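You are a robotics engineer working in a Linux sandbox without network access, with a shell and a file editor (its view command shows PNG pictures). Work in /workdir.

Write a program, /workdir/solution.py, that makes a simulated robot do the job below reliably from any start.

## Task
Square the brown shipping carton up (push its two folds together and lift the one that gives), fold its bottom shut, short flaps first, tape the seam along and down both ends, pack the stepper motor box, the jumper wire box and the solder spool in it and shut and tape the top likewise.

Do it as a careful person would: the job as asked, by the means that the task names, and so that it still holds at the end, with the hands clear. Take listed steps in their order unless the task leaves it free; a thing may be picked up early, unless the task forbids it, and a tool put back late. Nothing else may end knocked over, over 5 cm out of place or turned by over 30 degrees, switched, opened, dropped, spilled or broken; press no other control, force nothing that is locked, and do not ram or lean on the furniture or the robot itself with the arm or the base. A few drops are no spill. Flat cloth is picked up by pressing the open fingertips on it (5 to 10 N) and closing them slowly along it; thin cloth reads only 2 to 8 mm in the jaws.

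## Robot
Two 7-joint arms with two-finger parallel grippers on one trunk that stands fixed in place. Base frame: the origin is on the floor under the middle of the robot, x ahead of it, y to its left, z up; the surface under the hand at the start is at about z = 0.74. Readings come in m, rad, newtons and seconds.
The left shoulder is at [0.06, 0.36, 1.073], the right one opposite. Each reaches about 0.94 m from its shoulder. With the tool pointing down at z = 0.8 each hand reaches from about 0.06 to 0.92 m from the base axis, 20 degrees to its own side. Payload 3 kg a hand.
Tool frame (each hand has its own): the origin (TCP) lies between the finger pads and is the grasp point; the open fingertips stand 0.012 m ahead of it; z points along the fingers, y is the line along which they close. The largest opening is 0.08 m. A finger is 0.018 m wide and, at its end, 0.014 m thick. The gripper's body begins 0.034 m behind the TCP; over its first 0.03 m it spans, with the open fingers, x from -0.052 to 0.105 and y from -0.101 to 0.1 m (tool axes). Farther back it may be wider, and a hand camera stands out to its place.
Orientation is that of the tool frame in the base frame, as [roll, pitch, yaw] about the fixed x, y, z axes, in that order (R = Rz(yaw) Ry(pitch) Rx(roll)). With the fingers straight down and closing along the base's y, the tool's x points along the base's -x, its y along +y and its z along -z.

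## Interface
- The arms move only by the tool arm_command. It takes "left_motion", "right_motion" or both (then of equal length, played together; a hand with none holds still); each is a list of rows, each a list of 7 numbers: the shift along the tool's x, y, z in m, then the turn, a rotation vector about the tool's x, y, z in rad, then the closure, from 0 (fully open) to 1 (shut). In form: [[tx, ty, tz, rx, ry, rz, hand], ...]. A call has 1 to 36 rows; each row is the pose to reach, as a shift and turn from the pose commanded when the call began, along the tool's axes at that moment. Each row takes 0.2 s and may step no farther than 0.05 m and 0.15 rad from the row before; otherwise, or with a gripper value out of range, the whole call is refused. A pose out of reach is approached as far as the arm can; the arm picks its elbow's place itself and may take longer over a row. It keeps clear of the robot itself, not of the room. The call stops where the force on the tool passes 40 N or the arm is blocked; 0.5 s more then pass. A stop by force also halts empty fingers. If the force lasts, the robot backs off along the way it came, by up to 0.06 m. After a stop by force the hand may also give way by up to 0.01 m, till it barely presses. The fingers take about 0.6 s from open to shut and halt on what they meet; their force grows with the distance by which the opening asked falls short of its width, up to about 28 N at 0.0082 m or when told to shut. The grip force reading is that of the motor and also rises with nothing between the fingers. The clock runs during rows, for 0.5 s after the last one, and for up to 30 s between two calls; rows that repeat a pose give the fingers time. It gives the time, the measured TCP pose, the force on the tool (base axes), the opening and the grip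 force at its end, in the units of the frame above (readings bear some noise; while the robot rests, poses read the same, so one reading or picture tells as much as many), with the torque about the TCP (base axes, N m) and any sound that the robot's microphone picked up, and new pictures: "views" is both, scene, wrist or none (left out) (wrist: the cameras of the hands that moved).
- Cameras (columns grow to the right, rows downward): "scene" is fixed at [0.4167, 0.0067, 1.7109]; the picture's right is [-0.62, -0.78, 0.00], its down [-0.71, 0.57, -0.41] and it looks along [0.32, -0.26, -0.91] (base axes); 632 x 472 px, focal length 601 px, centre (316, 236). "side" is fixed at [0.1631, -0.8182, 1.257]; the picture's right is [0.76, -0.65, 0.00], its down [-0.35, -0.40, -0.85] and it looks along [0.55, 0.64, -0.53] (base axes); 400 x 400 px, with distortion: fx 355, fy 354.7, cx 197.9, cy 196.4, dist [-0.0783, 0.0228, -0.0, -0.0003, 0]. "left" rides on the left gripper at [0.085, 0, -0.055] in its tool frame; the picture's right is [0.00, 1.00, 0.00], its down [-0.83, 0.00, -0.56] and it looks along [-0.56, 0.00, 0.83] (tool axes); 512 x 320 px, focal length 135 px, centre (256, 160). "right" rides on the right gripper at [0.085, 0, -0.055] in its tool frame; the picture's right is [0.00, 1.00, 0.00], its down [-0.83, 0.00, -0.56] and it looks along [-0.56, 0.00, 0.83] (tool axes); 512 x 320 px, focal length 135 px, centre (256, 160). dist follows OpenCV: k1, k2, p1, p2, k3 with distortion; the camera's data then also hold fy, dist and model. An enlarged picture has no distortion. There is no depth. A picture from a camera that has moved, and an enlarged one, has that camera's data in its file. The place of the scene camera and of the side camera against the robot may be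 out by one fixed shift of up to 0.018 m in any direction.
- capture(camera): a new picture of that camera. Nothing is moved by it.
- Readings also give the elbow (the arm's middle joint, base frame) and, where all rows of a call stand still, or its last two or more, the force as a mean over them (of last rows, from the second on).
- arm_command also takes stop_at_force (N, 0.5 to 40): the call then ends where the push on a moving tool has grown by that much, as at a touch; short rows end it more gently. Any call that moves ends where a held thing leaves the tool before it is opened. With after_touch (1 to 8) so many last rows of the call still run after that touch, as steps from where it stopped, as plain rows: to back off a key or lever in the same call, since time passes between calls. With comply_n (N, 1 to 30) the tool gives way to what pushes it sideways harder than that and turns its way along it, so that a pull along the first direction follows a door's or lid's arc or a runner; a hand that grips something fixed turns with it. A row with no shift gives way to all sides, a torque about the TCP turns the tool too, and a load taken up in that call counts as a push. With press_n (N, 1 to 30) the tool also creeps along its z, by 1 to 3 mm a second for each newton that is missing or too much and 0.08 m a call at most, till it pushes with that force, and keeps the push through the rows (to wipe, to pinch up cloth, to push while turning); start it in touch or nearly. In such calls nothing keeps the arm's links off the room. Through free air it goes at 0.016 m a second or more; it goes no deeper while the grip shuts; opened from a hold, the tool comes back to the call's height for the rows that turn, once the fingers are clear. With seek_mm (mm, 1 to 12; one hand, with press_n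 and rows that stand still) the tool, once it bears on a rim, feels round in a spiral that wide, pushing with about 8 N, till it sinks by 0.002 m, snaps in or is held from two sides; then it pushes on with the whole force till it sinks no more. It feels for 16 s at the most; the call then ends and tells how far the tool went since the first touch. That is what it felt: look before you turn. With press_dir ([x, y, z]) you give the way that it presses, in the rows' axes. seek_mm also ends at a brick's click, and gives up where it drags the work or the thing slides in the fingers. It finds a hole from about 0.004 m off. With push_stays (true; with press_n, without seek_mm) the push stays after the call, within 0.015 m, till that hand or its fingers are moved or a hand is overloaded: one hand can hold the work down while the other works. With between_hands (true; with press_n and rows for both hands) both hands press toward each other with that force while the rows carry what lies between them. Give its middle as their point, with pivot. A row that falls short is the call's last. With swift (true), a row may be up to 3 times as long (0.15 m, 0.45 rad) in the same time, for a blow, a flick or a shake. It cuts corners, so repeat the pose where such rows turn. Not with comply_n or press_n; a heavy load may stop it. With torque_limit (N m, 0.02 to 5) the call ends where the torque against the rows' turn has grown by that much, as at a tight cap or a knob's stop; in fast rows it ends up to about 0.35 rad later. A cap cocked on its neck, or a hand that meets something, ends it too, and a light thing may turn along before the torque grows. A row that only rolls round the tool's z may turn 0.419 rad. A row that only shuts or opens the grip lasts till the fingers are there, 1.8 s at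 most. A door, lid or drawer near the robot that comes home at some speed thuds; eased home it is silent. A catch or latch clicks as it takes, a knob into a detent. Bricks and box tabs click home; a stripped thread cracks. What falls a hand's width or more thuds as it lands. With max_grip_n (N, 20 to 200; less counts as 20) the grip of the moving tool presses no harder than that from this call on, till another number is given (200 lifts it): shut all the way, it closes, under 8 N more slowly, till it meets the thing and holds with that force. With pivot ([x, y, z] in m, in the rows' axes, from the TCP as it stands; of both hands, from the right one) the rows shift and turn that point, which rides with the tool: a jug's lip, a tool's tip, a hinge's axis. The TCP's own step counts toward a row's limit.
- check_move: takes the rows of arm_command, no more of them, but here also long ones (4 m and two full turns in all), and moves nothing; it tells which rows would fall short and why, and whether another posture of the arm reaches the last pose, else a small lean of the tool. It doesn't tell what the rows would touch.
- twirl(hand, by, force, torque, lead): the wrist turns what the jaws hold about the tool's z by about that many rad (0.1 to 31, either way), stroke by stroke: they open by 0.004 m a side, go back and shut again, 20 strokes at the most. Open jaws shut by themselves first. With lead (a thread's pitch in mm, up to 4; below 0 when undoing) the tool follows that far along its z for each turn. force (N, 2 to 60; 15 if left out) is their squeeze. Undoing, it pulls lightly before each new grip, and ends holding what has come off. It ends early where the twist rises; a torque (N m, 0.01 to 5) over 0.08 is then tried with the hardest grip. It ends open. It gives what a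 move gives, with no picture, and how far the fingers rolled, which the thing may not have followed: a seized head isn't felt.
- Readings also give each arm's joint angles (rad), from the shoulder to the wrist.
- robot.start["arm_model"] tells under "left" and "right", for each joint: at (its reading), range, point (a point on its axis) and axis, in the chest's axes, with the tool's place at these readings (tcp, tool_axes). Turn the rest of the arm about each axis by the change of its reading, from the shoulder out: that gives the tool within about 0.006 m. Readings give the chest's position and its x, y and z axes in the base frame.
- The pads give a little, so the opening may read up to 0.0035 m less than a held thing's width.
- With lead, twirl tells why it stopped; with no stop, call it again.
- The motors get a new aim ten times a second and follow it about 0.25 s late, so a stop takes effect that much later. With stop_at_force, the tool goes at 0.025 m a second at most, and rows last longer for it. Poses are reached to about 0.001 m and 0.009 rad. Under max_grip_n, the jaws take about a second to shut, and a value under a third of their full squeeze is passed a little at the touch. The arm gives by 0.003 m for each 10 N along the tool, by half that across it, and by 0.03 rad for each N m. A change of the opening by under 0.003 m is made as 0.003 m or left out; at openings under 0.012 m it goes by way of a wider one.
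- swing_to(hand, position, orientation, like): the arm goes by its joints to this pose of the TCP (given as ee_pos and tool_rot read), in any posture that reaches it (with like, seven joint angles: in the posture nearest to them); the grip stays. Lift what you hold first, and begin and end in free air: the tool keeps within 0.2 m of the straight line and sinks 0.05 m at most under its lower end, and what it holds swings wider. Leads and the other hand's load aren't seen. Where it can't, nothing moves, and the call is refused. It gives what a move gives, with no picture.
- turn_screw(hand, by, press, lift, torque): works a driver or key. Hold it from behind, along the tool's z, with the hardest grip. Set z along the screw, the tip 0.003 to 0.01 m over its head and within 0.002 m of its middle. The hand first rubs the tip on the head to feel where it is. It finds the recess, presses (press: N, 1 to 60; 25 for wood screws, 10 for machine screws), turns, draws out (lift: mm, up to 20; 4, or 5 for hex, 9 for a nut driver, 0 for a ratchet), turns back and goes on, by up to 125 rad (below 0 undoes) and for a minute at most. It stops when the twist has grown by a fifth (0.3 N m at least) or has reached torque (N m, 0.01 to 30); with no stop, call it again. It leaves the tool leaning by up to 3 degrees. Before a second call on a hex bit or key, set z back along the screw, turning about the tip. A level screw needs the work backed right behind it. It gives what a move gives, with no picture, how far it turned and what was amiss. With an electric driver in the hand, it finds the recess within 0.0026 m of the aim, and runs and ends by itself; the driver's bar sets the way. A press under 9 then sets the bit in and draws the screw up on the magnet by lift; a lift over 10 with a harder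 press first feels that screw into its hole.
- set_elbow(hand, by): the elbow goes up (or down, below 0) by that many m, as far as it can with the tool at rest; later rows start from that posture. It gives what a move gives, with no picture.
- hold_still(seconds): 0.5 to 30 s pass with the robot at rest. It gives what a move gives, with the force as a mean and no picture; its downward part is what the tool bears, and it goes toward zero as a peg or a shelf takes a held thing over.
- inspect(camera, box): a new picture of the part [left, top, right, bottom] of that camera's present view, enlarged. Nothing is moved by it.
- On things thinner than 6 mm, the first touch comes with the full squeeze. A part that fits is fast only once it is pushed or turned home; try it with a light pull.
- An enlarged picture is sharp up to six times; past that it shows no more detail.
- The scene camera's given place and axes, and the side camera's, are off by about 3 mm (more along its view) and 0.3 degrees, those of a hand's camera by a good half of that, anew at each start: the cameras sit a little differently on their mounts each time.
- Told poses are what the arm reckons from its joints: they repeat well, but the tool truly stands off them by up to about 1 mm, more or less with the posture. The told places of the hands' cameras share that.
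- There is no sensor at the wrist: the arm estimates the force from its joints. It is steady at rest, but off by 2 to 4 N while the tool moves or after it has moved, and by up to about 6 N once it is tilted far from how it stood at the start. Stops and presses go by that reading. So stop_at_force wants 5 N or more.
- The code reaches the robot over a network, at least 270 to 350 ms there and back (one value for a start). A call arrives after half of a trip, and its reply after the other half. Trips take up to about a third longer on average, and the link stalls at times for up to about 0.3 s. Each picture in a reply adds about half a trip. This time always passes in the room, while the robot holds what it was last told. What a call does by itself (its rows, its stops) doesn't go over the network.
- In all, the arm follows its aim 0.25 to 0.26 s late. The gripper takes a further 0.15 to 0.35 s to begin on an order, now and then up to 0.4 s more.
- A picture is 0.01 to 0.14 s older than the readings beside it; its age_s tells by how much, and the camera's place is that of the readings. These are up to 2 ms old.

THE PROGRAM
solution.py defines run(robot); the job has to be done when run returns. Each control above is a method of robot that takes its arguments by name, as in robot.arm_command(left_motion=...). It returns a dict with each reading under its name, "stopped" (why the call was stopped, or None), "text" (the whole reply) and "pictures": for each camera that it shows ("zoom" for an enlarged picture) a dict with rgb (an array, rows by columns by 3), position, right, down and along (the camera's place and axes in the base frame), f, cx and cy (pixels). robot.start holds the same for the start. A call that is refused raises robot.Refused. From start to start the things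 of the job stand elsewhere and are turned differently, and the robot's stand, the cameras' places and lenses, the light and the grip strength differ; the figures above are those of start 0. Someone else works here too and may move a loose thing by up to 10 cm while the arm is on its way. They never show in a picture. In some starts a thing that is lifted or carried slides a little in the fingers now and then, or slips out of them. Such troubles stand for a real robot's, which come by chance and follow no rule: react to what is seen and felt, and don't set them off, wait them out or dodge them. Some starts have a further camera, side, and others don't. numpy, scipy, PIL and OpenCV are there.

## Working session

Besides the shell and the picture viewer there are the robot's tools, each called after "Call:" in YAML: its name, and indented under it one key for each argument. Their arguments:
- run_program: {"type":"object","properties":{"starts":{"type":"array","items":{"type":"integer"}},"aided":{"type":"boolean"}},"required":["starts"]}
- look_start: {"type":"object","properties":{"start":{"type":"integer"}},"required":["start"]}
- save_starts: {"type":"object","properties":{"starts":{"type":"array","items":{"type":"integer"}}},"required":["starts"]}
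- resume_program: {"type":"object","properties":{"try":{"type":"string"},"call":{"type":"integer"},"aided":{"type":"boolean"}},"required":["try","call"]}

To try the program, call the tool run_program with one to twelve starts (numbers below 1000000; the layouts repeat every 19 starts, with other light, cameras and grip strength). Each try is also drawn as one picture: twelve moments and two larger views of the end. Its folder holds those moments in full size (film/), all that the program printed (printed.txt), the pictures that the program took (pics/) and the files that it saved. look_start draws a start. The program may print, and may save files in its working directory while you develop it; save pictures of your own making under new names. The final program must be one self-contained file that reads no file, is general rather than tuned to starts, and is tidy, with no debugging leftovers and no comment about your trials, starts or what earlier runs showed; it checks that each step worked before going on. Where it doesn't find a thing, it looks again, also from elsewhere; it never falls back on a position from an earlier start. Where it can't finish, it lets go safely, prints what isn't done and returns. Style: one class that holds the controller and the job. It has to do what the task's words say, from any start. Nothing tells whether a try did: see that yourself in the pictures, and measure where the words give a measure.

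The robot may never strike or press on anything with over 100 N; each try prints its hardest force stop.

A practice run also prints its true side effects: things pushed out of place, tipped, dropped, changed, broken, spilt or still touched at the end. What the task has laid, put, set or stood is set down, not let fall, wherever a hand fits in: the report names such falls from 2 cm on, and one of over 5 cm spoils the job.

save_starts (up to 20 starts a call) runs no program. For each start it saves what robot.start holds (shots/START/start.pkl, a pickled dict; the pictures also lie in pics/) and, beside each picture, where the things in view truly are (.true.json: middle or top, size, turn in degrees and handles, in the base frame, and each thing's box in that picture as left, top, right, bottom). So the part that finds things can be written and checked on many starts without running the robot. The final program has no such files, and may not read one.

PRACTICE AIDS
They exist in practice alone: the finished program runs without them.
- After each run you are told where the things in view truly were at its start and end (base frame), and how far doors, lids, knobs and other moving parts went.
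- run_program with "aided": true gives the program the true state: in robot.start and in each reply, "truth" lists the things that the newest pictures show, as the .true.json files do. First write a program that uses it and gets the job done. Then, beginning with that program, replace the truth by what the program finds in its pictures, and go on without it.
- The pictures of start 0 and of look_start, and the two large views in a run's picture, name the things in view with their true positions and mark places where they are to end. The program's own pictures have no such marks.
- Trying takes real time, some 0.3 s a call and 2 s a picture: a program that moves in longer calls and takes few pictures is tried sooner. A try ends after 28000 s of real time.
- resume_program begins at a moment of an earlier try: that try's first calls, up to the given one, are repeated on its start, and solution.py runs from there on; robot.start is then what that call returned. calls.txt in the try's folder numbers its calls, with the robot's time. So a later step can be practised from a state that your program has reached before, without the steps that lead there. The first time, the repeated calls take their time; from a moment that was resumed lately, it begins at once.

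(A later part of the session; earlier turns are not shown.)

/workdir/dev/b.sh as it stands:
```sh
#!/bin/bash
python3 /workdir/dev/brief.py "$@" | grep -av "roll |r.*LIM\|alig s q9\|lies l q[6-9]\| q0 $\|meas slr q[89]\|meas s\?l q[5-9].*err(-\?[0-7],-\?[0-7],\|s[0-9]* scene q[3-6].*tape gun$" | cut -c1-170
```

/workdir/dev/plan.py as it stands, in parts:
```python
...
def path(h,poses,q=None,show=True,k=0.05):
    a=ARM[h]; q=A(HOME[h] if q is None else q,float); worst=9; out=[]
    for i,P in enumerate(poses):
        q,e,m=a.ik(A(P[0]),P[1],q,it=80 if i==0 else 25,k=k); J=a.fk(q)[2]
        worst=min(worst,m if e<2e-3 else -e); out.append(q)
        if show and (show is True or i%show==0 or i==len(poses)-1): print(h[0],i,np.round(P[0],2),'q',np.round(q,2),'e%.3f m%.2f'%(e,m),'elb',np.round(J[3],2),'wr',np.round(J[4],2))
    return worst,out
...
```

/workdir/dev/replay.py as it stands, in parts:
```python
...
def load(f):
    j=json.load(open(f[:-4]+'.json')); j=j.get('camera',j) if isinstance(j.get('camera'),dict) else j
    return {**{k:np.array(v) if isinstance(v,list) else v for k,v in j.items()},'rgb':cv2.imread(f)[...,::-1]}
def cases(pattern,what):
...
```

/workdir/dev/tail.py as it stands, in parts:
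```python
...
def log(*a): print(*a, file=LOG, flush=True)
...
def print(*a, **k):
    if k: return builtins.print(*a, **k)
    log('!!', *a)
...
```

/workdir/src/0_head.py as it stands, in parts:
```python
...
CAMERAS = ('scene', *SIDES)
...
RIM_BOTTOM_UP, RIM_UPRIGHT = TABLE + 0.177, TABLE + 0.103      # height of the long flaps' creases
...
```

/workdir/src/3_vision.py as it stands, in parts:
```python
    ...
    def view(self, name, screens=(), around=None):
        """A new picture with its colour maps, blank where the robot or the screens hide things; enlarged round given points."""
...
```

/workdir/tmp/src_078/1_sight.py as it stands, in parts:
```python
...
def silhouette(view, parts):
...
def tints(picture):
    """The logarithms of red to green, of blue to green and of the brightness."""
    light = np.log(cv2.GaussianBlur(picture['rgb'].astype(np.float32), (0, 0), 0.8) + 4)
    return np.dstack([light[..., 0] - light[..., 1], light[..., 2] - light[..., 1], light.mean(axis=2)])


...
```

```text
truly, at the start (base frame, m): stepper motor box middle [0.535, 0.171, 0.764], turned -141.0 degrees; brown shipping carton inside top [0.508, -0.042, 0.818], turned -147.0 degrees; jumper wire box middle [0.862, 0.075, 0.755], turned 3.0 degrees; solder spool middle [0.669, 0.208, 0.755], turned 8.0 degrees; brown shipping carton left top flap middle [0.607, -0.132, 0.748], turned to 0.0 degrees (shut 90.0, open 0.0); brown shipping carton front top flap middle [0.58, -0.154, 0.742], turned to 0.0 degrees (shut 90.0, open 0.0); purple resistor block middle [0.662, 0.468, 0.765], turned -90.0 degrees; brown shipping carton back top flap middle [0.453, -0.235, 0.751], turned to 0.0 degrees (shut 90.0, open 0.0); brown shipping carton left wall middle [0.561, -0.061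, 0.748], turned to 2.0 degrees (shut 90.0, open 0.0); brown shipping carton back wall middle [0.405, -0.16, 0.751], turned to 178.0 degrees (shut 90.0, open 0.0); blue resistor block middle [0.732, 0.468, 0.765], turned -90.0 degrees; transistor block middle [0.662, 0.52, 0.766], turned -90.0 degrees; brown shipping carton left bottom flap middle [0.516, 0.011, 0.748], turned to 0.0 degrees (shut 90.0, open 0.0); brown shipping carton front bottom flap middle [0.484, -0.005, 0.742], turned to 0.0 degrees (shut 90.0, open 0.0); brown shipping carton back bottom flap middle [0.358, -0.085, 0.751], turned to 0.0 degrees (shut 90.0, open 0.0); block holder middle [0.697, 0.52, 0.748], turned -90.0 degrees
truly, at the end (base frame, m): brown shipping carton middle [0.551, 0.029, 0.866], turned -158.0 degrees; stepper motor box middle [0.739, 0.068, 0.764], turned 135.0 degrees; brown shipping carton inside top [0.58, -0.042, 0.911], turned -158.0 degrees; jumper wire box middle [0.777, 0.199, 0.755], turned -90.0 degrees; solder spool middle [0.669, 0.208, 0.755], turned 8.0 degrees; brown shipping carton right bottom flap middle [0.476, -0.084, 0.951], turned to 0.5 degrees (shut 90.0, open 0.0); brown shipping carton front bottom flap middle [0.551, 0.029, 0.955], turned to 0.0 degrees (shut 90.0, open 0.0); brown shipping carton right wall middle [0.476, -0.085, 0.866], turned to 89.5 degrees (shut 90.0, open 0.0); brown shipping carton back bottom flap middle [0.608, -0.113, 0.955], turned to 0.0 degrees (shut 90.0, open 0.0)
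truly, parts that move: brown shipping carton left top flap turns from 90 (shut) to 0 (open) degrees: 0 at the start, 0 to 0 on the way, 0 at the end; brown shipping carton front top flap turns from 90 (shut) to 0 (open) degrees: 0 at the start, 0 to 0.1 on the way, -0 at the end; brown shipping carton back top flap turns from 90 (shut) to 0 (open) degrees: 0 at the start, 0 to 0.8 on the way, 0.8 at the end; brown shipping carton left wall turns from 90 (shut) to 0 (open) degrees: 2 at the start, 2 to 132.4 on the way, 89.5 at the end; brown shipping carton back wall turns from 90 (shut) to 0 (open) degrees: 178 at the start, 47.6 to 178 on the way, 90.5 at the end; brown shipping carton left bottom flap turns from 90 (shut) to 0 (open) degrees: 0 at the start, 0 to 0.7 on the way, 0.3 at the end; brown shipping carton front bottom flap turns from 90 (shut) to 0 (open) degrees: 0 at the start, 0 to 0 on the way, 0 at the end; brown shipping carton back bottom flap turns from 90 (shut) to 0 (open) degrees: 0 at the start, 0 to 0 on the way, 0 at the end

start 52: the program ran to its end; ended at 947 s after 539 calls; force stops 0; side effects: none; picture: runs/080_start52/film.png
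truly, at the start (base frame, m): brown shipping carton middle [0.579, -0.296, 0.742], turned -138.0 degrees; stepper motor box middle [0.578, -0.057, 0.764], turned 132.0 degrees; brown shipping carton inside top [0.549, -0.263, 0.818], turned -138.0 degrees; jumper wire box middle [0.704, 0.034, 0.755], turned -46.0 degrees; solder spool middle [0.488, -0.085, 0.755], turned -142.0 degrees; brown shipping carton back top flap middle [0.526, -0.462, 0.751], turned to 0.0 degrees (shut 90.0, open 0.0); brown shipping carton back wall middle [0.467, -0.396, 0.751], turned to 178.0 degrees (shut 90.0, open 0.0); brown shipping carton front top flap middle [0.638, -0.363, 0.742], turned to 0.0 degrees (shut 90.0, open 0.0); brown shipping carton left top flap middle [0.662, -0.336, 0.748], turned to 0.0 degrees (shut 90.0, open 0.0); brown shipping carton left wall middle [0.605, -0.273, 0.748], turned to 2.0 degrees (shut 90.0, open 0.0); brown shipping carton left bottom flap middle [0.549, -0.209, 0.748], turned to 0.0 degrees (shut 90.0, open 0.0); brown shipping carton back bottom flap middle [0.408, -0.329, 0.751], turned to 0.0 degrees (shut 90.0, open 0.0); brown shipping carton front bottom flap middle [0.52, -0.23, 0.742], turned to 0.0 degrees (shut 90.0, open 0.0); brown shipping carton right bottom flap middle [0.384, -0.355, 0.744], turned to -0.0 degrees (shut 90.0, open 0.0); red tape gun middle [0.64, -0.638, 0.769], turned 27.0 degrees; blue resistor block middle [0.682, 0.368, 0.765], turned -90.0 degrees
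truly, at the end (base frame, m): brown shipping carton middle [0.548, 0.032, 0.792], turned 22.0 degrees; stepper motor box middle [0.593, -0.064, 0.797], turned 112.0 degrees; brown shipping carton inside top [0.577, -0.04, 0.748], turned 22.0 degrees; jumper wire box middle [0.58, -0.031, 0.758], turned 22.0 degrees; solder spool middle [0.569, -0.006, 0.788], turned -112.0 degrees; brown shipping carton front top flap middle [0.562, -0.004, 0.843], turned to 90.4 degrees (shut 90.0, open 0.0); brown shipping carton left top flap middle [0.511, -0.064, 0.837], turned to 93.4 degrees (shut 90.0, open 0.0); purple resistor block middle [0.612, 0.368, 0.765], turned -90.0 degrees; brown shipping carton back top flap middle [0.597, -0.073, 0.843], turned to 90.4 degrees (shut 90.0, open 0.0); brown shipping carton left wall middle [0.476, -0.08, 0.792], turned to 87.4 degrees (shut 90.0, open 0.0); transistor block middle [0.612, 0.42, 0.766], turned -90.0 degrees; brown shipping carton back wall middle [0.611, -0.109, 0.792], turned to 92.6 degrees (shut 90.0, open 0.0); blue resistor block middle [0.682, 0.368, 0.765], turned -90.0 degrees; brown shipping carton right top flap middle [0.649, -0.013, 0.835], turned to 96.1 degrees (shut 90.0, open 0.0); block holder middle [0.647, 0.42, 0.748], turned -90.0 degrees; capacitor block middle [0.682, 0.42, 0.766], turned -90.0 degrees
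truly, parts that move: brown shipping carton back top flap turns from 90 (shut) to 0 (open) degrees: 0 at the start, -109.8 to 90.5 on the way, 90.4 at the end; brown shipping carton back wall turns from 90 (shut) to 0 (open) degrees: 178 at the start, 48.5 to 178 on the way, 92.6 at the end; brown shipping carton front top flap turns from 90 (shut) to 0 (open) degrees: 0 at the start, -110 to 90.4 on the way, 90.4 at the end; brown shipping carton left top flap turns from 90 (shut) to 0 (open) degrees: 0 at the start, 0 to 157.1 on the way, 93.4 at the end; brown shipping carton left wall turns from 90 (shut) to 0 (open) degrees: 2 at the start, 2 to 131.5 on the way, 87.4 at the end; brown shipping carton left bottom flap turns from 90 (shut) to 0 (open) degrees: 0 at the start, 0 to 155 on the way, 89.7 at the end; brown shipping carton back bottom flap turns from 90 (shut) to 0 (open) degrees: 0 at the start, 0 to 90.4 on the way, 90 at the end; brown shipping carton front bottom flap turns from 90 (shut) to 0 (open) degrees: 0 at the start, 0 to 90.5 on the way, 90 at the end
```

```bash
cd /workdir && dev/b.sh 080
```

```text
##### 080_start40
[0]@6 t5
   s20 left q27 (0.810,0.097,0) solder s err(-3,3,0.0)
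   s24 left q51 (0.603,0.123,0) stepper  err(-245,133,-29.6)
   m25 meas l q0 (0.848,-0.008,30) d0 stepper  err(-0,2,0.2)
   s28 left q69 (0.846,-0.008,29) stepper  err(-2,2,-1.1)
   m49 meas l q0 (0.847,-0.008,30) d0 stepper  err(-1,2,0.2)
   s52 left q50 (0.782,0.206,178) stepper  err(-66,216,147.9)
   m53 meas l q0 (0.848,-0.007,30) d0 stepper  err(0,3,-0.0)
!! (stopped in row 4 (left hand): the held thing left the tool; the commanded pose is now the measured one).
  #65 t96 shift_item |l e[0,0,0] F[0,-1,1] stopped in row 4 (left hand): the held thing left the tool
   m76 meas l q0 (0.847,-0.008,30) d0 stepper  err(-1,2,0.2)
   s79 left q59 (0.808,0.207,4) stepper  err(-40,217,-25.9)
   m80 meas l q0 (0.847,-0.007,30) d0 stepper  err(-1,3,0.1)
   m81 meas l q49 (0.808,0.204,-3) d3 stepper  err(-40,214,-32.6)
   m105 meas l q0 (0.847,-0.008,30) d0 stepper  err(-1,2,0.2)
   s108 left q56 (0.807,0.207,4) stepper  err(-41,217,-26.3)
   m109 meas l q0 (0.848,-0.007,31) d0 stepper  err(-0,3,1.4) [1]@179 t295 [2]@198 t323 [3]@216 t356 [4]@234 t390 [5]@251 t417
   m362 find l q70 (0.574,-0.016,112,0) d12 jumper w err(-4,12,-179.4) [9]@362 t625 [10]@384 t658 [11]@404 t693 [12]@425 t730 [13]@442 t757
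== DONE 484
##### 080_start41
[0]@6 t5
   m12 meas lr q97 (0.573,-0.247,95) d3 flat car err(1,-6,0.4)
   s24 left q69 (0.550,0.081,151) stepper  err(2,-1,-2.4)
   m33 meas lr q97 (0.573,-0.247,95) d1 flat car err(1,-7,0.3)
!! (stopped in row 8 (left hand): the held thing left the tool; the commanded pose is now the measured one).
  #43 t60 shift_item |l e[0,0,0] F[2,-1,-2] stopped in row 8 (left hand): the held thing left the tool
   m50 meas lr q97 (0.573,-0.247,95) d1 flat car err(1,-6,0.3)
   m68 meas lr q97 (0.573,-0.247,95) d1 flat car err(1,-7,0.4)
   m86 meas lr q97 (0.573,-0.247,95) d0 flat car err(1,-6,0.5)
   m104 meas lr q97 (0.573,-0.247,95) d1 flat car err(0,-7,0.4)
   m118 meas lr q97 (0.551,-0.155,95) d5 flat car err(1,-6,0.1)
   m134 meas lr q97 (0.556,-0.087,90) d2 flat car err(1,-6,0.1) [1]@156 t256
   m339 find l q69 (0.575,-0.027,110,0) d12 jumper w err(-5,11,0.4) [9]@339 t582 [10]@361 t617 [11]@381 t651
   m391 conf slr q91 (0.582,-0.053,20,-1,-0,-55) d5 standing err(0,-8,0.4) T btf:-56 bw:92 ftf:-56 lbf:91 rbf:92 [12]@402 t687 [13]@419 t713
== DONE 461
##### 080_start43
[0]@6 t4
   s24 left q68 (0.742,0.021,58) stepper  err(-8,1,-8.7)
!! (stopped in row 8 (left hand): the held thing left the tool; the commanded pose is now the measured one).
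  #49 t72 shift_item |l e[0,0,0] F[-2,1,1] stopped in row 8 (left hand): the held thing left the tool
   m59 meas l q0 (0.633,0.023,20) d115 solder s err(6,-111,0.0)
!! the thing is no longer in the fingers. [9]@363 t632 [10]@385 t666 [11]@405 t701 [12]@426 t739 [13]@443 t766
== DONE 485
##### 080_start44
[0]@6 t4
   s24 left q48 (0.706,-0.091,320) stepper  err(176,-178,-102.3)
   m27 take l q89 (0.755,-0.055,343) d65 jumper w err(-2,-23,3.8)
!! the jumper wire box has been moved.
!! (stopped in row 6 (left hand): the held thing left the tool; the commanded pose is now the measured one).
  #115 t190 shift_item |l e[0,0,0] F[0,0,2] stopped in row 6 (left hand): the held thing left the tool
   m126 meas l q0 (0.734,0.076,19) d137 stepper  err(18,-2,-38.2)
   s129 left q58 (0.735,0.214,-0) stepper  err(19,136,-57.1) [1]@182 t306 [2]@201 t335 [3]@219 t368 [4]@237 t403 [5]@254 t429
   m462 meas sr q87 (0.679,-0.478,9,0,0,0) d1 tape gun err(6,-1,-0.9)
   m500 meas sr q88 (0.680,-0.480,9,0,0,0) d10 tape gun err(7,-1,-0.7)
== DONE 503
##### 080_start45
[0]@6 t5
   s20 left q42 (0.860,0.136,20) solder s err(0,-7,0.0)
  #272 t458 set_down |l e[0,1,-1] F[-1,-4,-6] the left forearm leant on something, up to 5 N
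  #273 t459 find_inside |l e[1,0,-1] F[-3,2,-7] the left forearm leant on something, up to 8 N
   m274 find l q55 (0.525,-0.038,361,0) d54 jumper w err(-43,-4,70.2) tilt2
  #276 t463 go_home |l e[-1,1,-1] F[0,-4,-7] |r e[1,-1,-1] F[0,0,-1] the left forearm leant on something, up to 10 N
  #277 t465 go_home |l e[-1,0,-1] F[1,-1,-1] the left forearm leant on something, up to 5 N
   m281 meas slr q60 (0.670,-0.416,-18,81,0,244) d387 standing err(226,-656,73.3) T btf:-55 bw:93 ftf:-56 lbf:93 rbf:91
   s288 left q68 (0.552,-0.121,126,-82,-43,-56) standing err(-64,-212,37.2) T btf:-55 bw:93 ftf:-56 lbf:93 rbf:91
, partial(standing_carton, rim), self.carton, [(0, *angles) for angles in flaps],
LookupError: the carton is not to be seen
##### 080_start46
[0]@6 t5
   s24 left q56 (0.794,0.042,289) stepper  err(61,-148,93.0)
   m35 meas l q0 (0.735,-0.126,248) d212 jumper w err(-55,-206,161.0)
!! the thing is no longer in the fingers.
   m66 meas l q19 (0.700,-0.013,0) d1 solder s err(-25,22,0.0) [1]@197 t322 [2]@216 t350 [3]@234 t383 [4]@252 t416 [5]@269 t442
== DONE 502
##### 080_start47
[0]@6 t4
!! the jumper wire box has been moved.
   m256 meas sr q83 (0.624,-0.432,10,0,0,0) d2 tape gun err(6,-0,-1.5)
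   m293 meas sr q82 (0.627,-0.431,9,0,0,0) d8 tape gun err(8,-0,-1.5) [6]@296 t533 [7]@325 t581 [8]@341 t607
   s353 left q63 (0.758,0.081,64) stepper  err(-3,1,3.7)
   s359 scene q0  [9]@376 t658
   m458 meas sr q83 (0.626,-0.431,10,0,0,0) d1 tape gun err(7,-0,-1.5)
   m495 meas sr q82 (0.626,-0.431,9,0,0,0) d7 tape gun err(8,-1,-1.5)
== DONE 498
##### 080_start50
[0]@6 t4
   s8 scene q46 (0.730,-0.287,-5) flat car err(155,32,-30.3)
   m13 alig s q57 (0.570,-0.316,25) d7 flat car err(-5,3,0.3)
   s24 left q57 (0.559,-0.120,222) stepper  err(1,6,1.9)
   m40 alig s q57 (0.570,-0.316,25) d7 flat car err(-5,2,0.3)
   m58 alig s q57 (0.570,-0.316,25) d7 flat car err(-5,2,0.4)
   m76 alig s q57 (0.570,-0.316,25) d7 flat car err(-4,2,0.4)
   m310 find l q69 (0.576,-0.015,110,0) d12 jumper w err(-2,12,176.9) [9]@310 t524
== DONE 432
##### 080_start51
[0]@6 t4
   m57 take l q62 (0.535,0.173,129) d1 stepper  err(-0,2,0.4)
   m77 conf slr q83 (0.468,-0.121,33) d4 flat car err(-1,-2,0.0)
   s128 scene q80 (0.578,-0.036,92,10,10,-1) standing err(-1,5,1.8) T bw:90
   s129 left q71 (0.583,-0.100,105,-3,84,-1) standing err(4,-59,14.9) T bw:90
   m139 meas slr q78 (0.581,-0.038,91,0,180,1) d62 standing err(2,3,0.8) T bw:90
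   s141 scene q81 (0.578,-0.042,91,1,36,-1) standing err(-1,-1,1.2) T bw:90
   s142 left q63 (0.722,-0.101,75,4,74,97) standing err(143,-60,-15.2) T bw:90
   m146 meas slr q59 (0.620,-0.042,57,-9,-183,13) d7 standing err(41,-1,-32.6) T bw:90
   m149 meas slr q66 (0.581,-0.034,88,5,8,2) d8 standing err(2,7,-1.8) T bw:90
   s154 scene q80 (0.578,-0.036,92,8,10,-0) standing err~(-1,5,2.0) T 
   s155 left q71 (0.583,-0.072,102,5,77,0) standing err~(4,-31,12.0) T 
   s167 scene q81 (0.578,-0.037,92,7,9,-1) standing err(-1,4,1.9) T bw:90
   s168 left q71 (0.586,-0.107,103,2,67,-1) standing err(7,-66,13.4) T bw:90
   s180 scene q82 (0.578,-0.041,92,1,33,-1) standing err(-1,0,1.8) T bw:90
   s181 left q38 (0.601,-0.122,87,-42,102,17) standing err(22,-81,-2.9) T bw:90
   m185 meas slr q60 (0.618,-0.038,55,-2,-163,13) d12 standing err(39,3,-34.9) T bw:90
   m188 meas slr q68 (0.580,-0.038,90,0,2,1) d4 standing err(1,3,-0.1) T bw:90
   s193 scene q81 (0.578,-0.036,91,8,10,-0) standing err~(-1,5,0.7) T 
   s194 left q72 (0.580,-0.074,104,9,70,1) standing err~(1,-33,13.6) T 
   m202 conf slr q68 (0.580,-0.034,90,2,9,0) d4 standing err(1,7,0.4) T bw:90
   m213 meas slr q54 (0.581,-0.041,22,2,1,3) d1 standing err(1,1,-0.2) T bw:90
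   s215 scene q42 (0.573,-0.007,145,15,-5,0) standing err(-6,35,-57.2) T bw:90
   m220 meas slr q56 (0.616,-0.026,123,31,21,4) d60 standing err(36,16,-79.1) T bw:90
   s222 scene q73 (0.578,-0.043,200,-3,-1,2) standing err(-2,-1,-1.7) T bw:90
   s223 left q56 (0.673,-0.077,164,47,-136,59) standing err(94,-35,-38.0) T bw:90
   m227 meas slr q62 (0.582,-0.038,25,1,-174,1) d1 standing err(2,4,3.1) T bw:90
   m230 meas slr q63 (0.579,-0.040,203,1,-1,1) d3 standing err(-1,2,0.9) T bw:90
   s235 scene q47 (0.583,-0.007,129,27,1,-4) standing err~(3,35,-73.4) T 
   m240 meas slr q49 (0.577,-0.016,92,-12,33,-18) d5 standing err~(-3,26,70.1) T 
, partial(standing_carton, rim), self.carton, [(0, *angles) for angles in flaps],
LookupError: the carton is not to be seen
##### 080_start52
[0]@6 t5
!! (stopped in row 5 (right hand): the held thing left the tool; the commanded pose is now the measured one).
  #233 t392 put_gun_back |r e[0,0,0] F[1,-1,0] gap0.0 stopped in row 5 (right hand): the held thing left the tool
   m241 conf r q69 (0.696,-0.682,31,90,6,0) d4 tape gun err(12,-10,-7.2) tilt90 dz28
   m250 meas sr q87 (0.611,-0.480,7,0,0,0) d15 tape gun err(6,-1,-0.1) [6]@265 t452 [7]@294 t500 [8]@310 t526
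   m331 find l q70 (0.580,-0.016,108,0) d12 jumper w err(-1,14,177.4) [9]@331 t562 [10]@353 t596 [11]@373 t629 [12]@394 t666 [13]@411 t690
!! (stopped in row 9 (right hand): the held thing left the tool; the commanded pose is now the measured one).
  #428 t718 run_tape |r e[0,0,0] F[0,-1,1] gap0.0 heard: thud stopped in row 9 (right hand): the held thing left the tool
   m434 meas sr q0 (0.901,-0.692,141,0,0,0) d248 tape gun err(278,-368,90.0)
   s436 scene q46 (0.730,-0.413,322,180,0,0) tape gun err(98,-84,-110.6) tilt0 dz0
   m439 meas sr q83 (0.629,-0.322,50,0,0,0) d1 tape gun err(6,2,-0.8)
   m448 meas sr q86 (0.602,-0.468,50,0,0,0) d3 tape gun err(5,1,-0.6)
!! (stopped in row 8 (right hand): the held thing left the tool; the commanded pose is now the measured one).
  #464 t778 run_tape |r e[0,0,0] F[0,-1,-1] gap0.0 heard: thud stopped in row 8 (right hand): the held thing left the tool
   m470 meas sr q0 (0.908,-0.441,24,270,-25,0) d311 tape gun err(197,-289,130.7) tilt90 dz17
   s472 scene q72 (0.707,-0.180,253,270,23,0) tape gun err(4,-4,0.5) tilt90 dz17
   m475 meas sr q62 (0.705,-0.181,253,270,23,0) d2 tape gun err(2,-5,0.1) tilt90 dz17
   m477 conf r q89 (0.703,-0.181,253,270,23,0) d2 tape gun err(0,-5,0.1) tilt90 dz17
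   m499 meas sr q88 (0.626,-0.468,5,0,0,0) d11 tape gun err(7,-1,-0.3)
== DONE 539
```

```bash
cd /workdir && grep -a "m[0-9]* " runs/080_start51/log.txt | cut -c1-110 | sed -n '1,40p' | grep -a "flat\|lying\|stand" | head -20; python3 -c "
import cv2,numpy as np
d='runs/080_start51/'
import glob
fs=sorted(glob.glob(d+'m*.jpg')); print([f[-7:-4] for f in fs])
ims=[cv2.imread(d+f'm{n}.jpg') for n in ('077','188','213')]
cv2.imwrite('tmp/m.png',np.vstack(ims))"
```

```text
   m12 meas lr q96 (0.471,-0.120,33) d3 flat car err(3,-1,-0.2)
   m13 alig s q98 (0.474,-0.121,33) d3 flat car err(5,-2,0.2)
   m33 meas lr q96 (0.471,-0.119,33) d1 flat car err(2,-1,0.3)
   m34 alig s q98 (0.471,-0.120,33) d1 flat car err(3,-1,0.2)
   m51 meas lr q96 (0.472,-0.119,33) d1 flat car err(3,-0,-0.0)
   m52 alig s q98 (0.470,-0.119,33) d1 flat car err(2,-0,-0.1)
   m69 meas lr q96 (0.471,-0.119,33) d0 flat car err(2,-0,0.0)
   m70 alig s q98 (0.471,-0.119,33) d0 flat car err(3,-0,0.2)
   m77 conf slr q83 (0.468,-0.121,33) d4 flat car err(-1,-2,0.0)
   m85 meas lr q97 (0.554,-0.090,90) d5 flat car err(2,-1,0.3)
   m86 alig s q98 (0.557,-0.088,90) d4 flat car err(5,1,0.4)
   m93 conf slr q95 (0.553,-0.089,90) d2 flat car err(1,0,0.3)
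   m107 meas slr q87 (0.555,0.005,90,82) d7 lying_ca err(2,9,0.2) T bw:98
   m110 meas slr q86 (0.556,0.005,91,82) d0 lying_ca err(3,10,0.7) T bw:98
['012', '013', '017', '021', '025', '027', '033', '034', '035', '036', '037', '039', '051', '052', '053', '054', '055', '057', '069', '070', '071', '072', '073', '077', '085', '086', '087', '088', '089', '093', '107', '110', '114', '126', '133', '136', '139', '146', '149', '159', '165', '172', '175', '178', '185', '188', '198', '202', '213', '220', '227', '230', '240']
```

View /workdir/tmp/m.png

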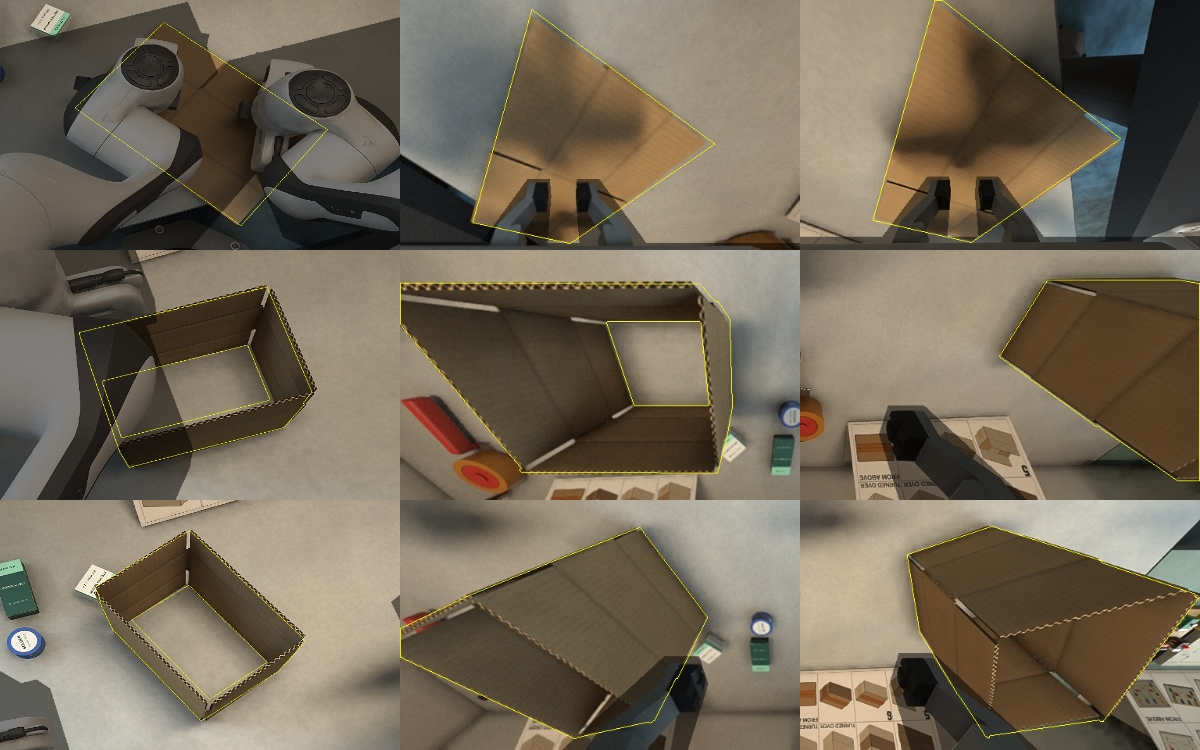

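```bash
cd /workdir && cat > tmp/c1.py <<'P'
import sys; sys.path.insert(0,'/workdir/dev')
from replay import *
from multiprocessing import Pool
def one(d):
    out=[]
    for c in cases(d,'standing'):
        if c['who']!='meas' or abs(c['err'][:2]).max()>8 or abs(c['err'][2])>3 or abs(c['found'][4]-44)>60: continue
        b=c['b']; L=open(f"runs/{d}/log.txt",errors='ignore').read()
        st=[(int(m[2]),int(m[1])) for m in re.finditer(r'== (\d+) .* @(\d+)',L)]
        stage=max(s for n,s in st if n<c['n'])
        rim=RIM_BOTTOM_UP if stage<6 or stage==6 and c['found'][5]>60 else RIM_UPRIGHT
        model=partial(standing_carton,rim); parts=model(*c['found'])[0][1]
        for cam in c['cams']:
            v=b.view(cam,(),np.vstack(parts)); 
            if v is None: continue
            t=tints(v)-np.float32(b.cameras[cam]['cast'])
            m=silhouette(v,parts); k=np.ones((15,15),np.uint8)
            fg=(cv2.erode(m,k)>0)&(v['free']>0); bg=(cv2.dilate(m,k)==0)&(cv2.dilate(m,np.ones((101,101),np.uint8))>0)&(v['free']>0)
            if bg.sum()<500 or fg.sum()<500: continue
            t[...,2]-=np.percentile(t[...,2][bg],70)
            r=np.random.default_rng(0)
            out.append((d,c['n'],cam,t[fg][r.integers(fg.sum(),size=400)],t[bg][r.integers(bg.sum(),size=400)],b.cameras[cam]['cast'],c['q']))
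    return out
cv2.setNumThreads(1)
ds=[d.split('/')[-1] for p in ('070','074','079','080') for d in sorted(glob.glob(f'runs/{p}_*'))]
R=sum(Pool(4).map(one,ds),[]); pickle.dump(R,open('tmp/c1.pkl','wb'))
for d in ds:
    o=f'{d:12}'
    for cam in CAMERAS:
        r=[x for x in R if x[0]==d and x[2]==cam]
        if not r: continue
        fg=np.vstack([x[3] for x in r]); bg=np.vstack([x[4] for x in r]); w=lambda t:t[:,0]-t[:,1]
        o+=f" |cast{r[0][5][0]-r[0][5][1]:5.2f} fg {np.percentile(w(fg),10):.2f} {np.median(w(fg)):.2f} r{np.percentile(fg[:,0],10):5.2f} bg{np.percentile(w(bg),10):5.2f} {np.percentile(w(bg),85):.2f}"
    print(o)
P
nproc; time python3 tmp/c1.py
```

```text
2
070_start1   |cast 0.10 fg 0.46 0.50 r 0.19 bg-0.01 0.02 |cast 0.12 fg 0.36 0.43 r 0.14 bg-0.02 0.08 |cast 0.14 fg 0.47 0.52 r 0.19 bg-0.05 0.07
070_start12 
070_start13  |cast 0.02 fg 0.34 0.43 r 0.13 bg-0.05 0.01 |cast 0.01 fg 0.37 0.41 r 0.13 bg-0.05 0.07 |cast-0.07 fg 0.40 0.49 r 0.16 bg-0.10 0.03
070_start14 
070_start15  |cast-0.01 fg 0.36 0.49 r 0.14 bg-0.05 0.08 |cast 0.01 fg 0.32 0.40 r 0.11 bg-0.05 0.10 |cast 0.01 fg 0.46 0.54 r 0.19 bg-0.14 0.08
070_start16  |cast-0.04 fg 0.38 0.47 r 0.15 bg-0.05 0.04 |cast-0.01 fg 0.38 0.42 r 0.14 bg-0.04 0.08 |cast-0.04 fg 0.41 0.51 r 0.16 bg-0.07 0.05
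070_start17  |cast 0.08 fg 0.40 0.46 r 0.15 bg-0.04 0.02 |cast 0.06 fg 0.40 0.46 r 0.14 bg-0.05 0.07 |cast 0.06 fg 0.41 0.51 r 0.16 bg-0.09 0.02
070_start18  |cast 0.18 fg 0.29 0.44 r 0.11 bg-0.13 0.05 |cast 0.15 fg 0.30 0.38 r 0.11 bg-0.09 0.09 |cast-0.03 fg 0.42 0.51 r 0.17 bg-0.17 0.07
070_start4   |cast 0.05 fg 0.41 0.48 r 0.16 bg-0.03 0.04 |cast 0.04 fg 0.39 0.43 r 0.14 bg-0.04 0.07 |cast 0.01 fg 0.40 0.52 r 0.16 bg-0.10 0.04
074_start1   |cast 0.10 fg 0.43 0.49 r 0.17 bg-0.02 0.02 |cast 0.12 fg 0.39 0.46 r 0.15 bg-0.02 0.07 |cast 0.14 fg 0.43 0.53 r 0.17 bg-0.10 0.02
074_start12  |cast-0.07 fg 0.38 0.44 r 0.15 bg-0.04 0.04 |cast-0.11 fg 0.39 0.45 r 0.15 bg-0.05 0.06 |cast-0.09 fg 0.39 0.53 r 0.15 bg-0.10 0.08
074_start14  |cast 0.08 fg 0.46 0.55 r 0.18 bg-0.03 0.12 |cast-0.05 fg 0.33 0.42 r 0.12 bg-0.07 0.12 |cast-0.01 fg 0.47 0.57 r 0.20 bg-0.14 0.12
074_start19  |cast 0.17 fg 0.46 0.51 r 0.19 bg-0.03 0.04 |cast 0.12 fg 0.33 0.47 r 0.11 bg-0.02 0.09 |cast 0.14 fg 0.50 0.55 r 0.20 bg-0.13 0.05
074_start21  |cast-0.01 fg 0.40 0.46 r 0.16 bg-0.05 0.02 |cast 0.10 fg 0.40 0.46 r 0.14 bg-0.04 0.06 |cast 0.05 fg 0.42 0.52 r 0.17 bg-0.11 0.03
074_start22  |cast 0.12 fg 0.40 0.48 r 0.16 bg-0.08 0.05 |cast 0.14 fg 0.29 0.42 r 0.10 bg-0.07 0.09 |cast 0.11 fg 0.42 0.51 r 0.17 bg-0.19 0.05
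074_start24  |cast-0.09 fg 0.27 0.50 r 0.10 bg-0.07 0.11 |cast 0.01 fg 0.30 0.39 r 0.10 bg-0.08 0.17 |cast-0.01 fg 0.44 0.58 r 0.18 bg-0.12 0.15
074_start25  |cast-0.05 fg 0.39 0.49 r 0.15 bg-0.04 0.06 |cast-0.09 fg 0.34 0.40 r 0.12 bg-0.05 0.22 |cast-0.03 fg 0.45 0.53 r 0.19 bg-0.14 0.06
074_start26  |cast-0.07 fg 0.36 0.48 r 0.15 bg-0.02 0.13 |cast-0.07 fg 0.39 0.45 r 0.16 bg-0.02 0.19 |cast-0.08 fg 0.46 0.55 r 0.19 bg-0.03 0.16
074_start27  |cast 0.07 fg 0.33 0.44 r 0.12 bg 0.03 0.07 |cast 0.08 fg 0.34 0.44 r 0.12 bg-0.06 0.11 |cast 0.07 fg 0.46 0.57 r 0.19 bg-0.14 0.10
079_start20  |cast 0.12 fg 0.37 0.49 r 0.13 bg-0.11 0.04 |cast 0.15 fg 0.28 0.33 r 0.09 bg-0.12 0.06 |cast 0.13 fg 0.41 0.49 r 0.14 bg-0.15 0.04
079_start23  |cast 0.17 fg 0.42 0.50 r 0.16 bg-0.05 0.05 |cast 0.25 fg 0.32 0.42 r 0.11 bg-0.06 0.08 |cast 0.09 fg 0.42 0.51 r 0.16 bg-0.15 0.04
079_start28  |cast 0.08 fg 0.39 0.47 r 0.15 bg-0.02 0.05 |cast 0.07 fg 0.38 0.46 r 0.14 bg-0.02 0.07 |cast 0.07 fg 0.47 0.51 r 0.19 bg-0.09 0.01
079_start29  |cast 0.01 fg 0.44 0.50 r 0.17 bg-0.03 0.04 |cast-0.00 fg 0.37 0.45 r 0.13 bg-0.03 0.08 |cast 0.01 fg 0.44 0.52 r 0.17 bg-0.11 0.04
079_start30  |cast 0.04 fg 0.33 0.43 r 0.13 bg-0.08 0.04 |cast 0.05 fg 0.33 0.40 r 0.12 bg-0.09 0.08 |cast 0.00 fg 0.36 0.48 r 0.14 bg-0.13 0.03
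079_start38  |cast 0.05 fg 0.47 0.51 r 0.19 bg-0.03 0.02 |cast 0.00 fg 0.44 0.48 r 0.16 bg-0.02 0.07 |cast 0.03 fg 0.49 0.54 r 0.20 bg-0.09 0.09
080_start40  |cast 0.05 fg 0.40 0.46 r 0.15 bg-0.05 0.02 |cast 0.02 fg 0.37 0.42 r 0.13 bg-0.05 0.05 |cast-0.02 fg 0.41 0.51 r 0.15 bg-0.12 0.03
080_start41  |cast-0.02 fg 0.36 0.54 r 0.15 bg-0.05 0.19 |cast-0.08 fg 0.35 0.41 r 0.13 bg-0.04 0.20 |cast-0.06 fg 0.48 0.58 r 0.19 bg-0.09 0.21
080_start43  |cast-0.04 fg 0.41 0.51 r 0.16 bg-0.06 0.10 |cast-0.02 fg 0.32 0.41 r 0.12 bg-0.07 0.11 |cast-0.00 fg 0.48 0.58 r 0.20 bg-0.13 0.12
080_start44  |cast 0.08 fg 0.41 0.48 r 0.16 bg-0.03 0.02 |cast 0.12 fg 0.38 0.43 r 0.14 bg-0.02 0.21 |cast 0.12 fg 0.40 0.51 r 0.16 bg-0.10 0.03
080_start45  |cast 0.02 fg 0.35 0.45 r 0.13 bg-0.03 0.03 |cast 0.06 fg 0.36 0.42 r 0.14 bg-0.03 0.09 |cast 0.05 fg 0.47 0.53 r 0.18 bg-0.08 0.04
080_start46  |cast 0.06 fg 0.36 0.44 r 0.13 bg-0.03 0.02 |cast 0.00 fg 0.39 0.44 r 0.13 bg-0.03 0.07 |cast 0.03 fg 0.40 0.51 r 0.16 bg-0.09 0.07
080_start47  |cast 0.17 fg 0.41 0.49 r 0.16 bg-0.02 0.04 |cast 0.09 fg 0.41 0.48 r 0.16 bg-0.02 0.08 |cast 0.05 fg 0.41 0.52 r 0.16 bg-0.05 0.02
080_start50  |cast-0.02 fg 0.41 0.48 r 0.16 bg-0.06 0.03 |cast 0.09 fg 0.34 0.41 r 0.12 bg-0.05 0.07 |cast 0.02 fg 0.42 0.51 r 0.17 bg-0.14 0.04
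080_start51  |cast 0.19 fg 0.26 0.49 r 0.10 bg-0.10 0.05 |cast 0.23 fg 0.17 0.30 r 0.04 bg-0.14 0.09 |cast 0.23 fg 0.38 0.53 r 0.12 bg-0.19 0.04
080_start52  |cast-0.00 fg 0.44 0.55 r 0.18 bg-0.05 0.13 |cast 0.05 fg 0.28 0.43 r 0.09 bg-0.06 0.15 |cast 0.08 fg 0.49 0.61 r 0.20 bg-0.15 0.14
real	0m36.437s
user	1m4.395s
sys	0m5.897s
```

```bash
cd /workdir && cat > tmp/c2.py <<'P'
import pickle,numpy as np,cv2
R=pickle.load(open('tmp/c1.pkl','rb'))
def panel(R,fx,fy,xr,yr,title):
    im=np.zeros((330,390,3))
    for k,ch in ((3,2),(4,1)):
        t=np.vstack([r[k] for r in R]); h=np.histogram2d(fy(t),fx(t),(110,130),(yr,xr))[0][::-1]
        im[...,ch]=cv2.resize(np.log1p(h/h.max()*300)/np.log(301),(390,330),interpolation=cv2.INTER_NEAREST)
    im=np.uint8(im*255)
    for x in np.arange(-.4,.9,.1): u=int((x-xr[0])/(xr[1]-xr[0])*390); cv2.line(im,(u,320 if abs(x)>.01 else 0),(u,330),(255,255,255))
    for y in np.arange(-3,1,.5): v=int((yr[1]-y)/(yr[1]-yr[0])*330); cv2.line(im,(0,v),(10 if y else 390,v),(255,255,255))
    cv2.putText(im,title,(20,15),0,.5,(255,255,255)); return im
w=lambda t:t[:,0]-t[:,1]; l=lambda t:t[:,2]
sets=[('all',R),('51',[r for r in R if r[0].endswith('51')]),('24,41,52',[r for r in R if r[0][-2:] in('24','41','52')])]
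cv2.imwrite('tmp/m.png',np.vstack([np.hstack([panel(S,w,l,(-.4,.9),(-2.5,.6),n) for n,S in sets]),np.hstack([panel(S,w,lambda t:t[:,0]+t[:,1],(-.4,.9),(-.6,.6),n) for n,S in sets])]))
P
python3 tmp/c2.py
```

```text
(no output)
```

View /workdir/tmp/m.png

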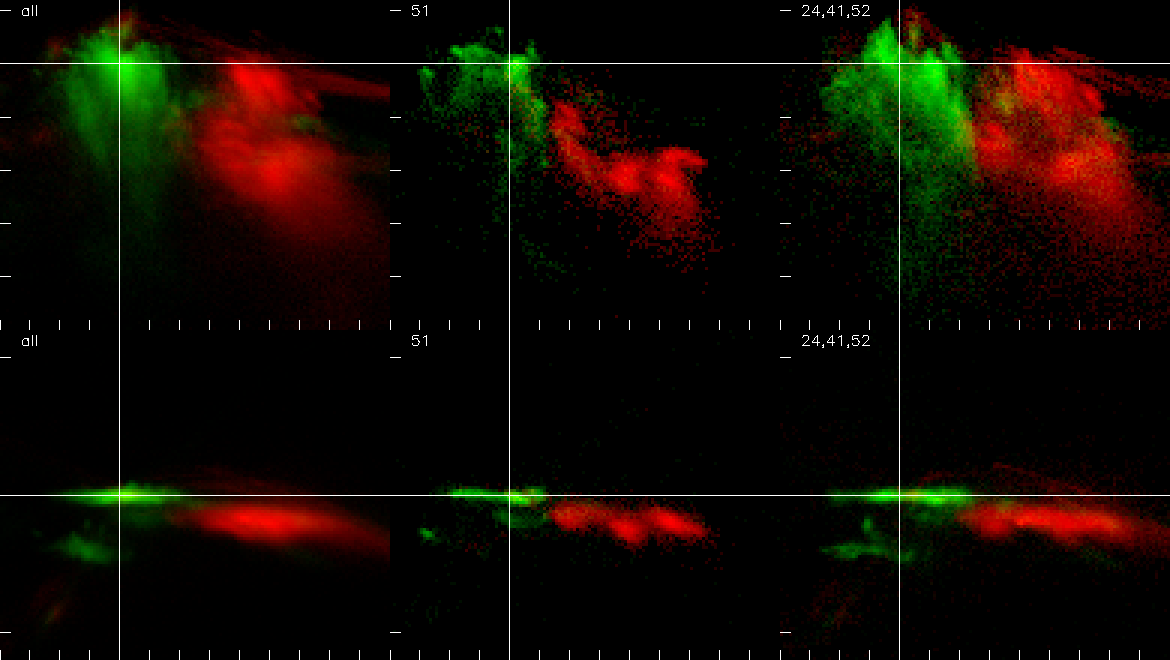

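```bash
cd /workdir && cat > tmp/c3.py <<'P'
import pickle,numpy as np,itertools
R=pickle.load(open('tmp/c1.pkl','rb')); ds=sorted({r[0] for r in R})
S=[(np.vstack([r[3] for r in R if r[0]==d]),np.vstack([r[4] for r in R if r[0]==d])) for d in ds]
def rule(t,a,th,tr,kl):
    r,b,l=t.T; return np.minimum.reduce([(a*r-b)*2/(1+a)-th-kl*np.clip(l,-1,0),r-tr,0.65-r])>0
res=[]
for p in itertools.product((1,.5,.2,0,-.2),(.16,.2,.24,.28,.32,.36,.4,.44,.5),(-.02,0,.02),(0,.05,.1)):
    e=np.array([(1-rule(f,*p).mean(),rule(g,*p).mean()) for f,g in S]); res.append((np.sqrt((e.sum(1)**2).mean()),p,e.mean(0).round(3),e.max(0).round(3)))
for r in sorted(res,key=lambda r:r[0])[:12]: print(r)
print([r for r in res if r[1] in((1,.28,.02,0),(1,.24,.02,0))])
for a in (1,.5,.2,0,-.2): print(min([r for r in res if r[1][0]==a and r[1][3]==0],key=lambda r:r[0]))
P
python3 tmp/c3.py
```

```text
(np.float64(0.06116723798764646), (-0.2, 0.36, 0.02, 0.1), array([0.025, 0.035]), array([0.064, 0.049]))
(np.float64(0.061433388854005434), (-0.2, 0.32, 0.02, 0.05), array([0.024, 0.037]), array([0.054, 0.051]))
(np.float64(0.06168800049827965), (0.2, 0.32, 0.02, 0.1), array([0.024, 0.036]), array([0.099, 0.052]))
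(np.float64(0.06170476325196713), (0.2, 0.28, 0.02, 0.05), array([0.022, 0.038]), array([0.084, 0.054]))
(np.float64(0.06170719824935671), (0, 0.32, 0.02, 0.05), array([0.025, 0.034]), array([0.111, 0.048]))
(np.float64(0.06172131800761355), (0, 0.28, 0.02, 0), array([0.024, 0.036]), array([0.098, 0.052]))
(np.float64(0.061721830193936664), (0, 0.32, 0.02, 0.1), array([0.023, 0.038]), array([0.059, 0.059]))
(np.float64(0.06185235038141497), (0, 0.32, 0, 0.05), array([0.025, 0.034]), array([0.111, 0.048]))
(np.float64(0.0618569032961207), (0, 0.28, 0, 0), array([0.024, 0.036]), array([0.097, 0.052]))
(np.float64(0.061860183259679125), (0.2, 0.28, 0, 0.05), array([0.022, 0.038]), array([0.084, 0.055]))
(np.float64(0.06186915876851682), (0.2, 0.24, 0.02, 0), array([0.021, 0.039]), array([0.071, 0.058]))
(np.float64(0.06187943685074425), (0.2, 0.32, 0, 0.1), array([0.024, 0.036]), array([0.099, 0.053]))
[(np.float64(0.06672502250753054), (1, 0.24, 0.02, 0), array([0.025, 0.037]), array([0.167, 0.052])), (np.float64(0.07253412538231264), (1, 0.28, 0.02, 0), array([0.033, 0.032]), array([0.204, 0.046]))]
(np.float64(0.06670233925811912), (1, 0.24, -0.02, 0), array([0.025, 0.037]), array([0.167, 0.052]))
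(np.float64(0.0639275810968661), (0.5, 0.24, 0.02, 0), array([0.023, 0.038]), array([0.125, 0.053]))
(np.float64(0.06186915876851682), (0.2, 0.24, 0.02, 0), array([0.021, 0.039]), array([0.071, 0.058]))
(np.float64(0.06172131800761355), (0, 0.28, 0.02, 0), array([0.024, 0.036]), array([0.098, 0.052]))
(np.float64(0.0619476132528265), (-0.2, 0.28, 0.02, 0), array([0.023, 0.038]), array([0.049, 0.053]))
```

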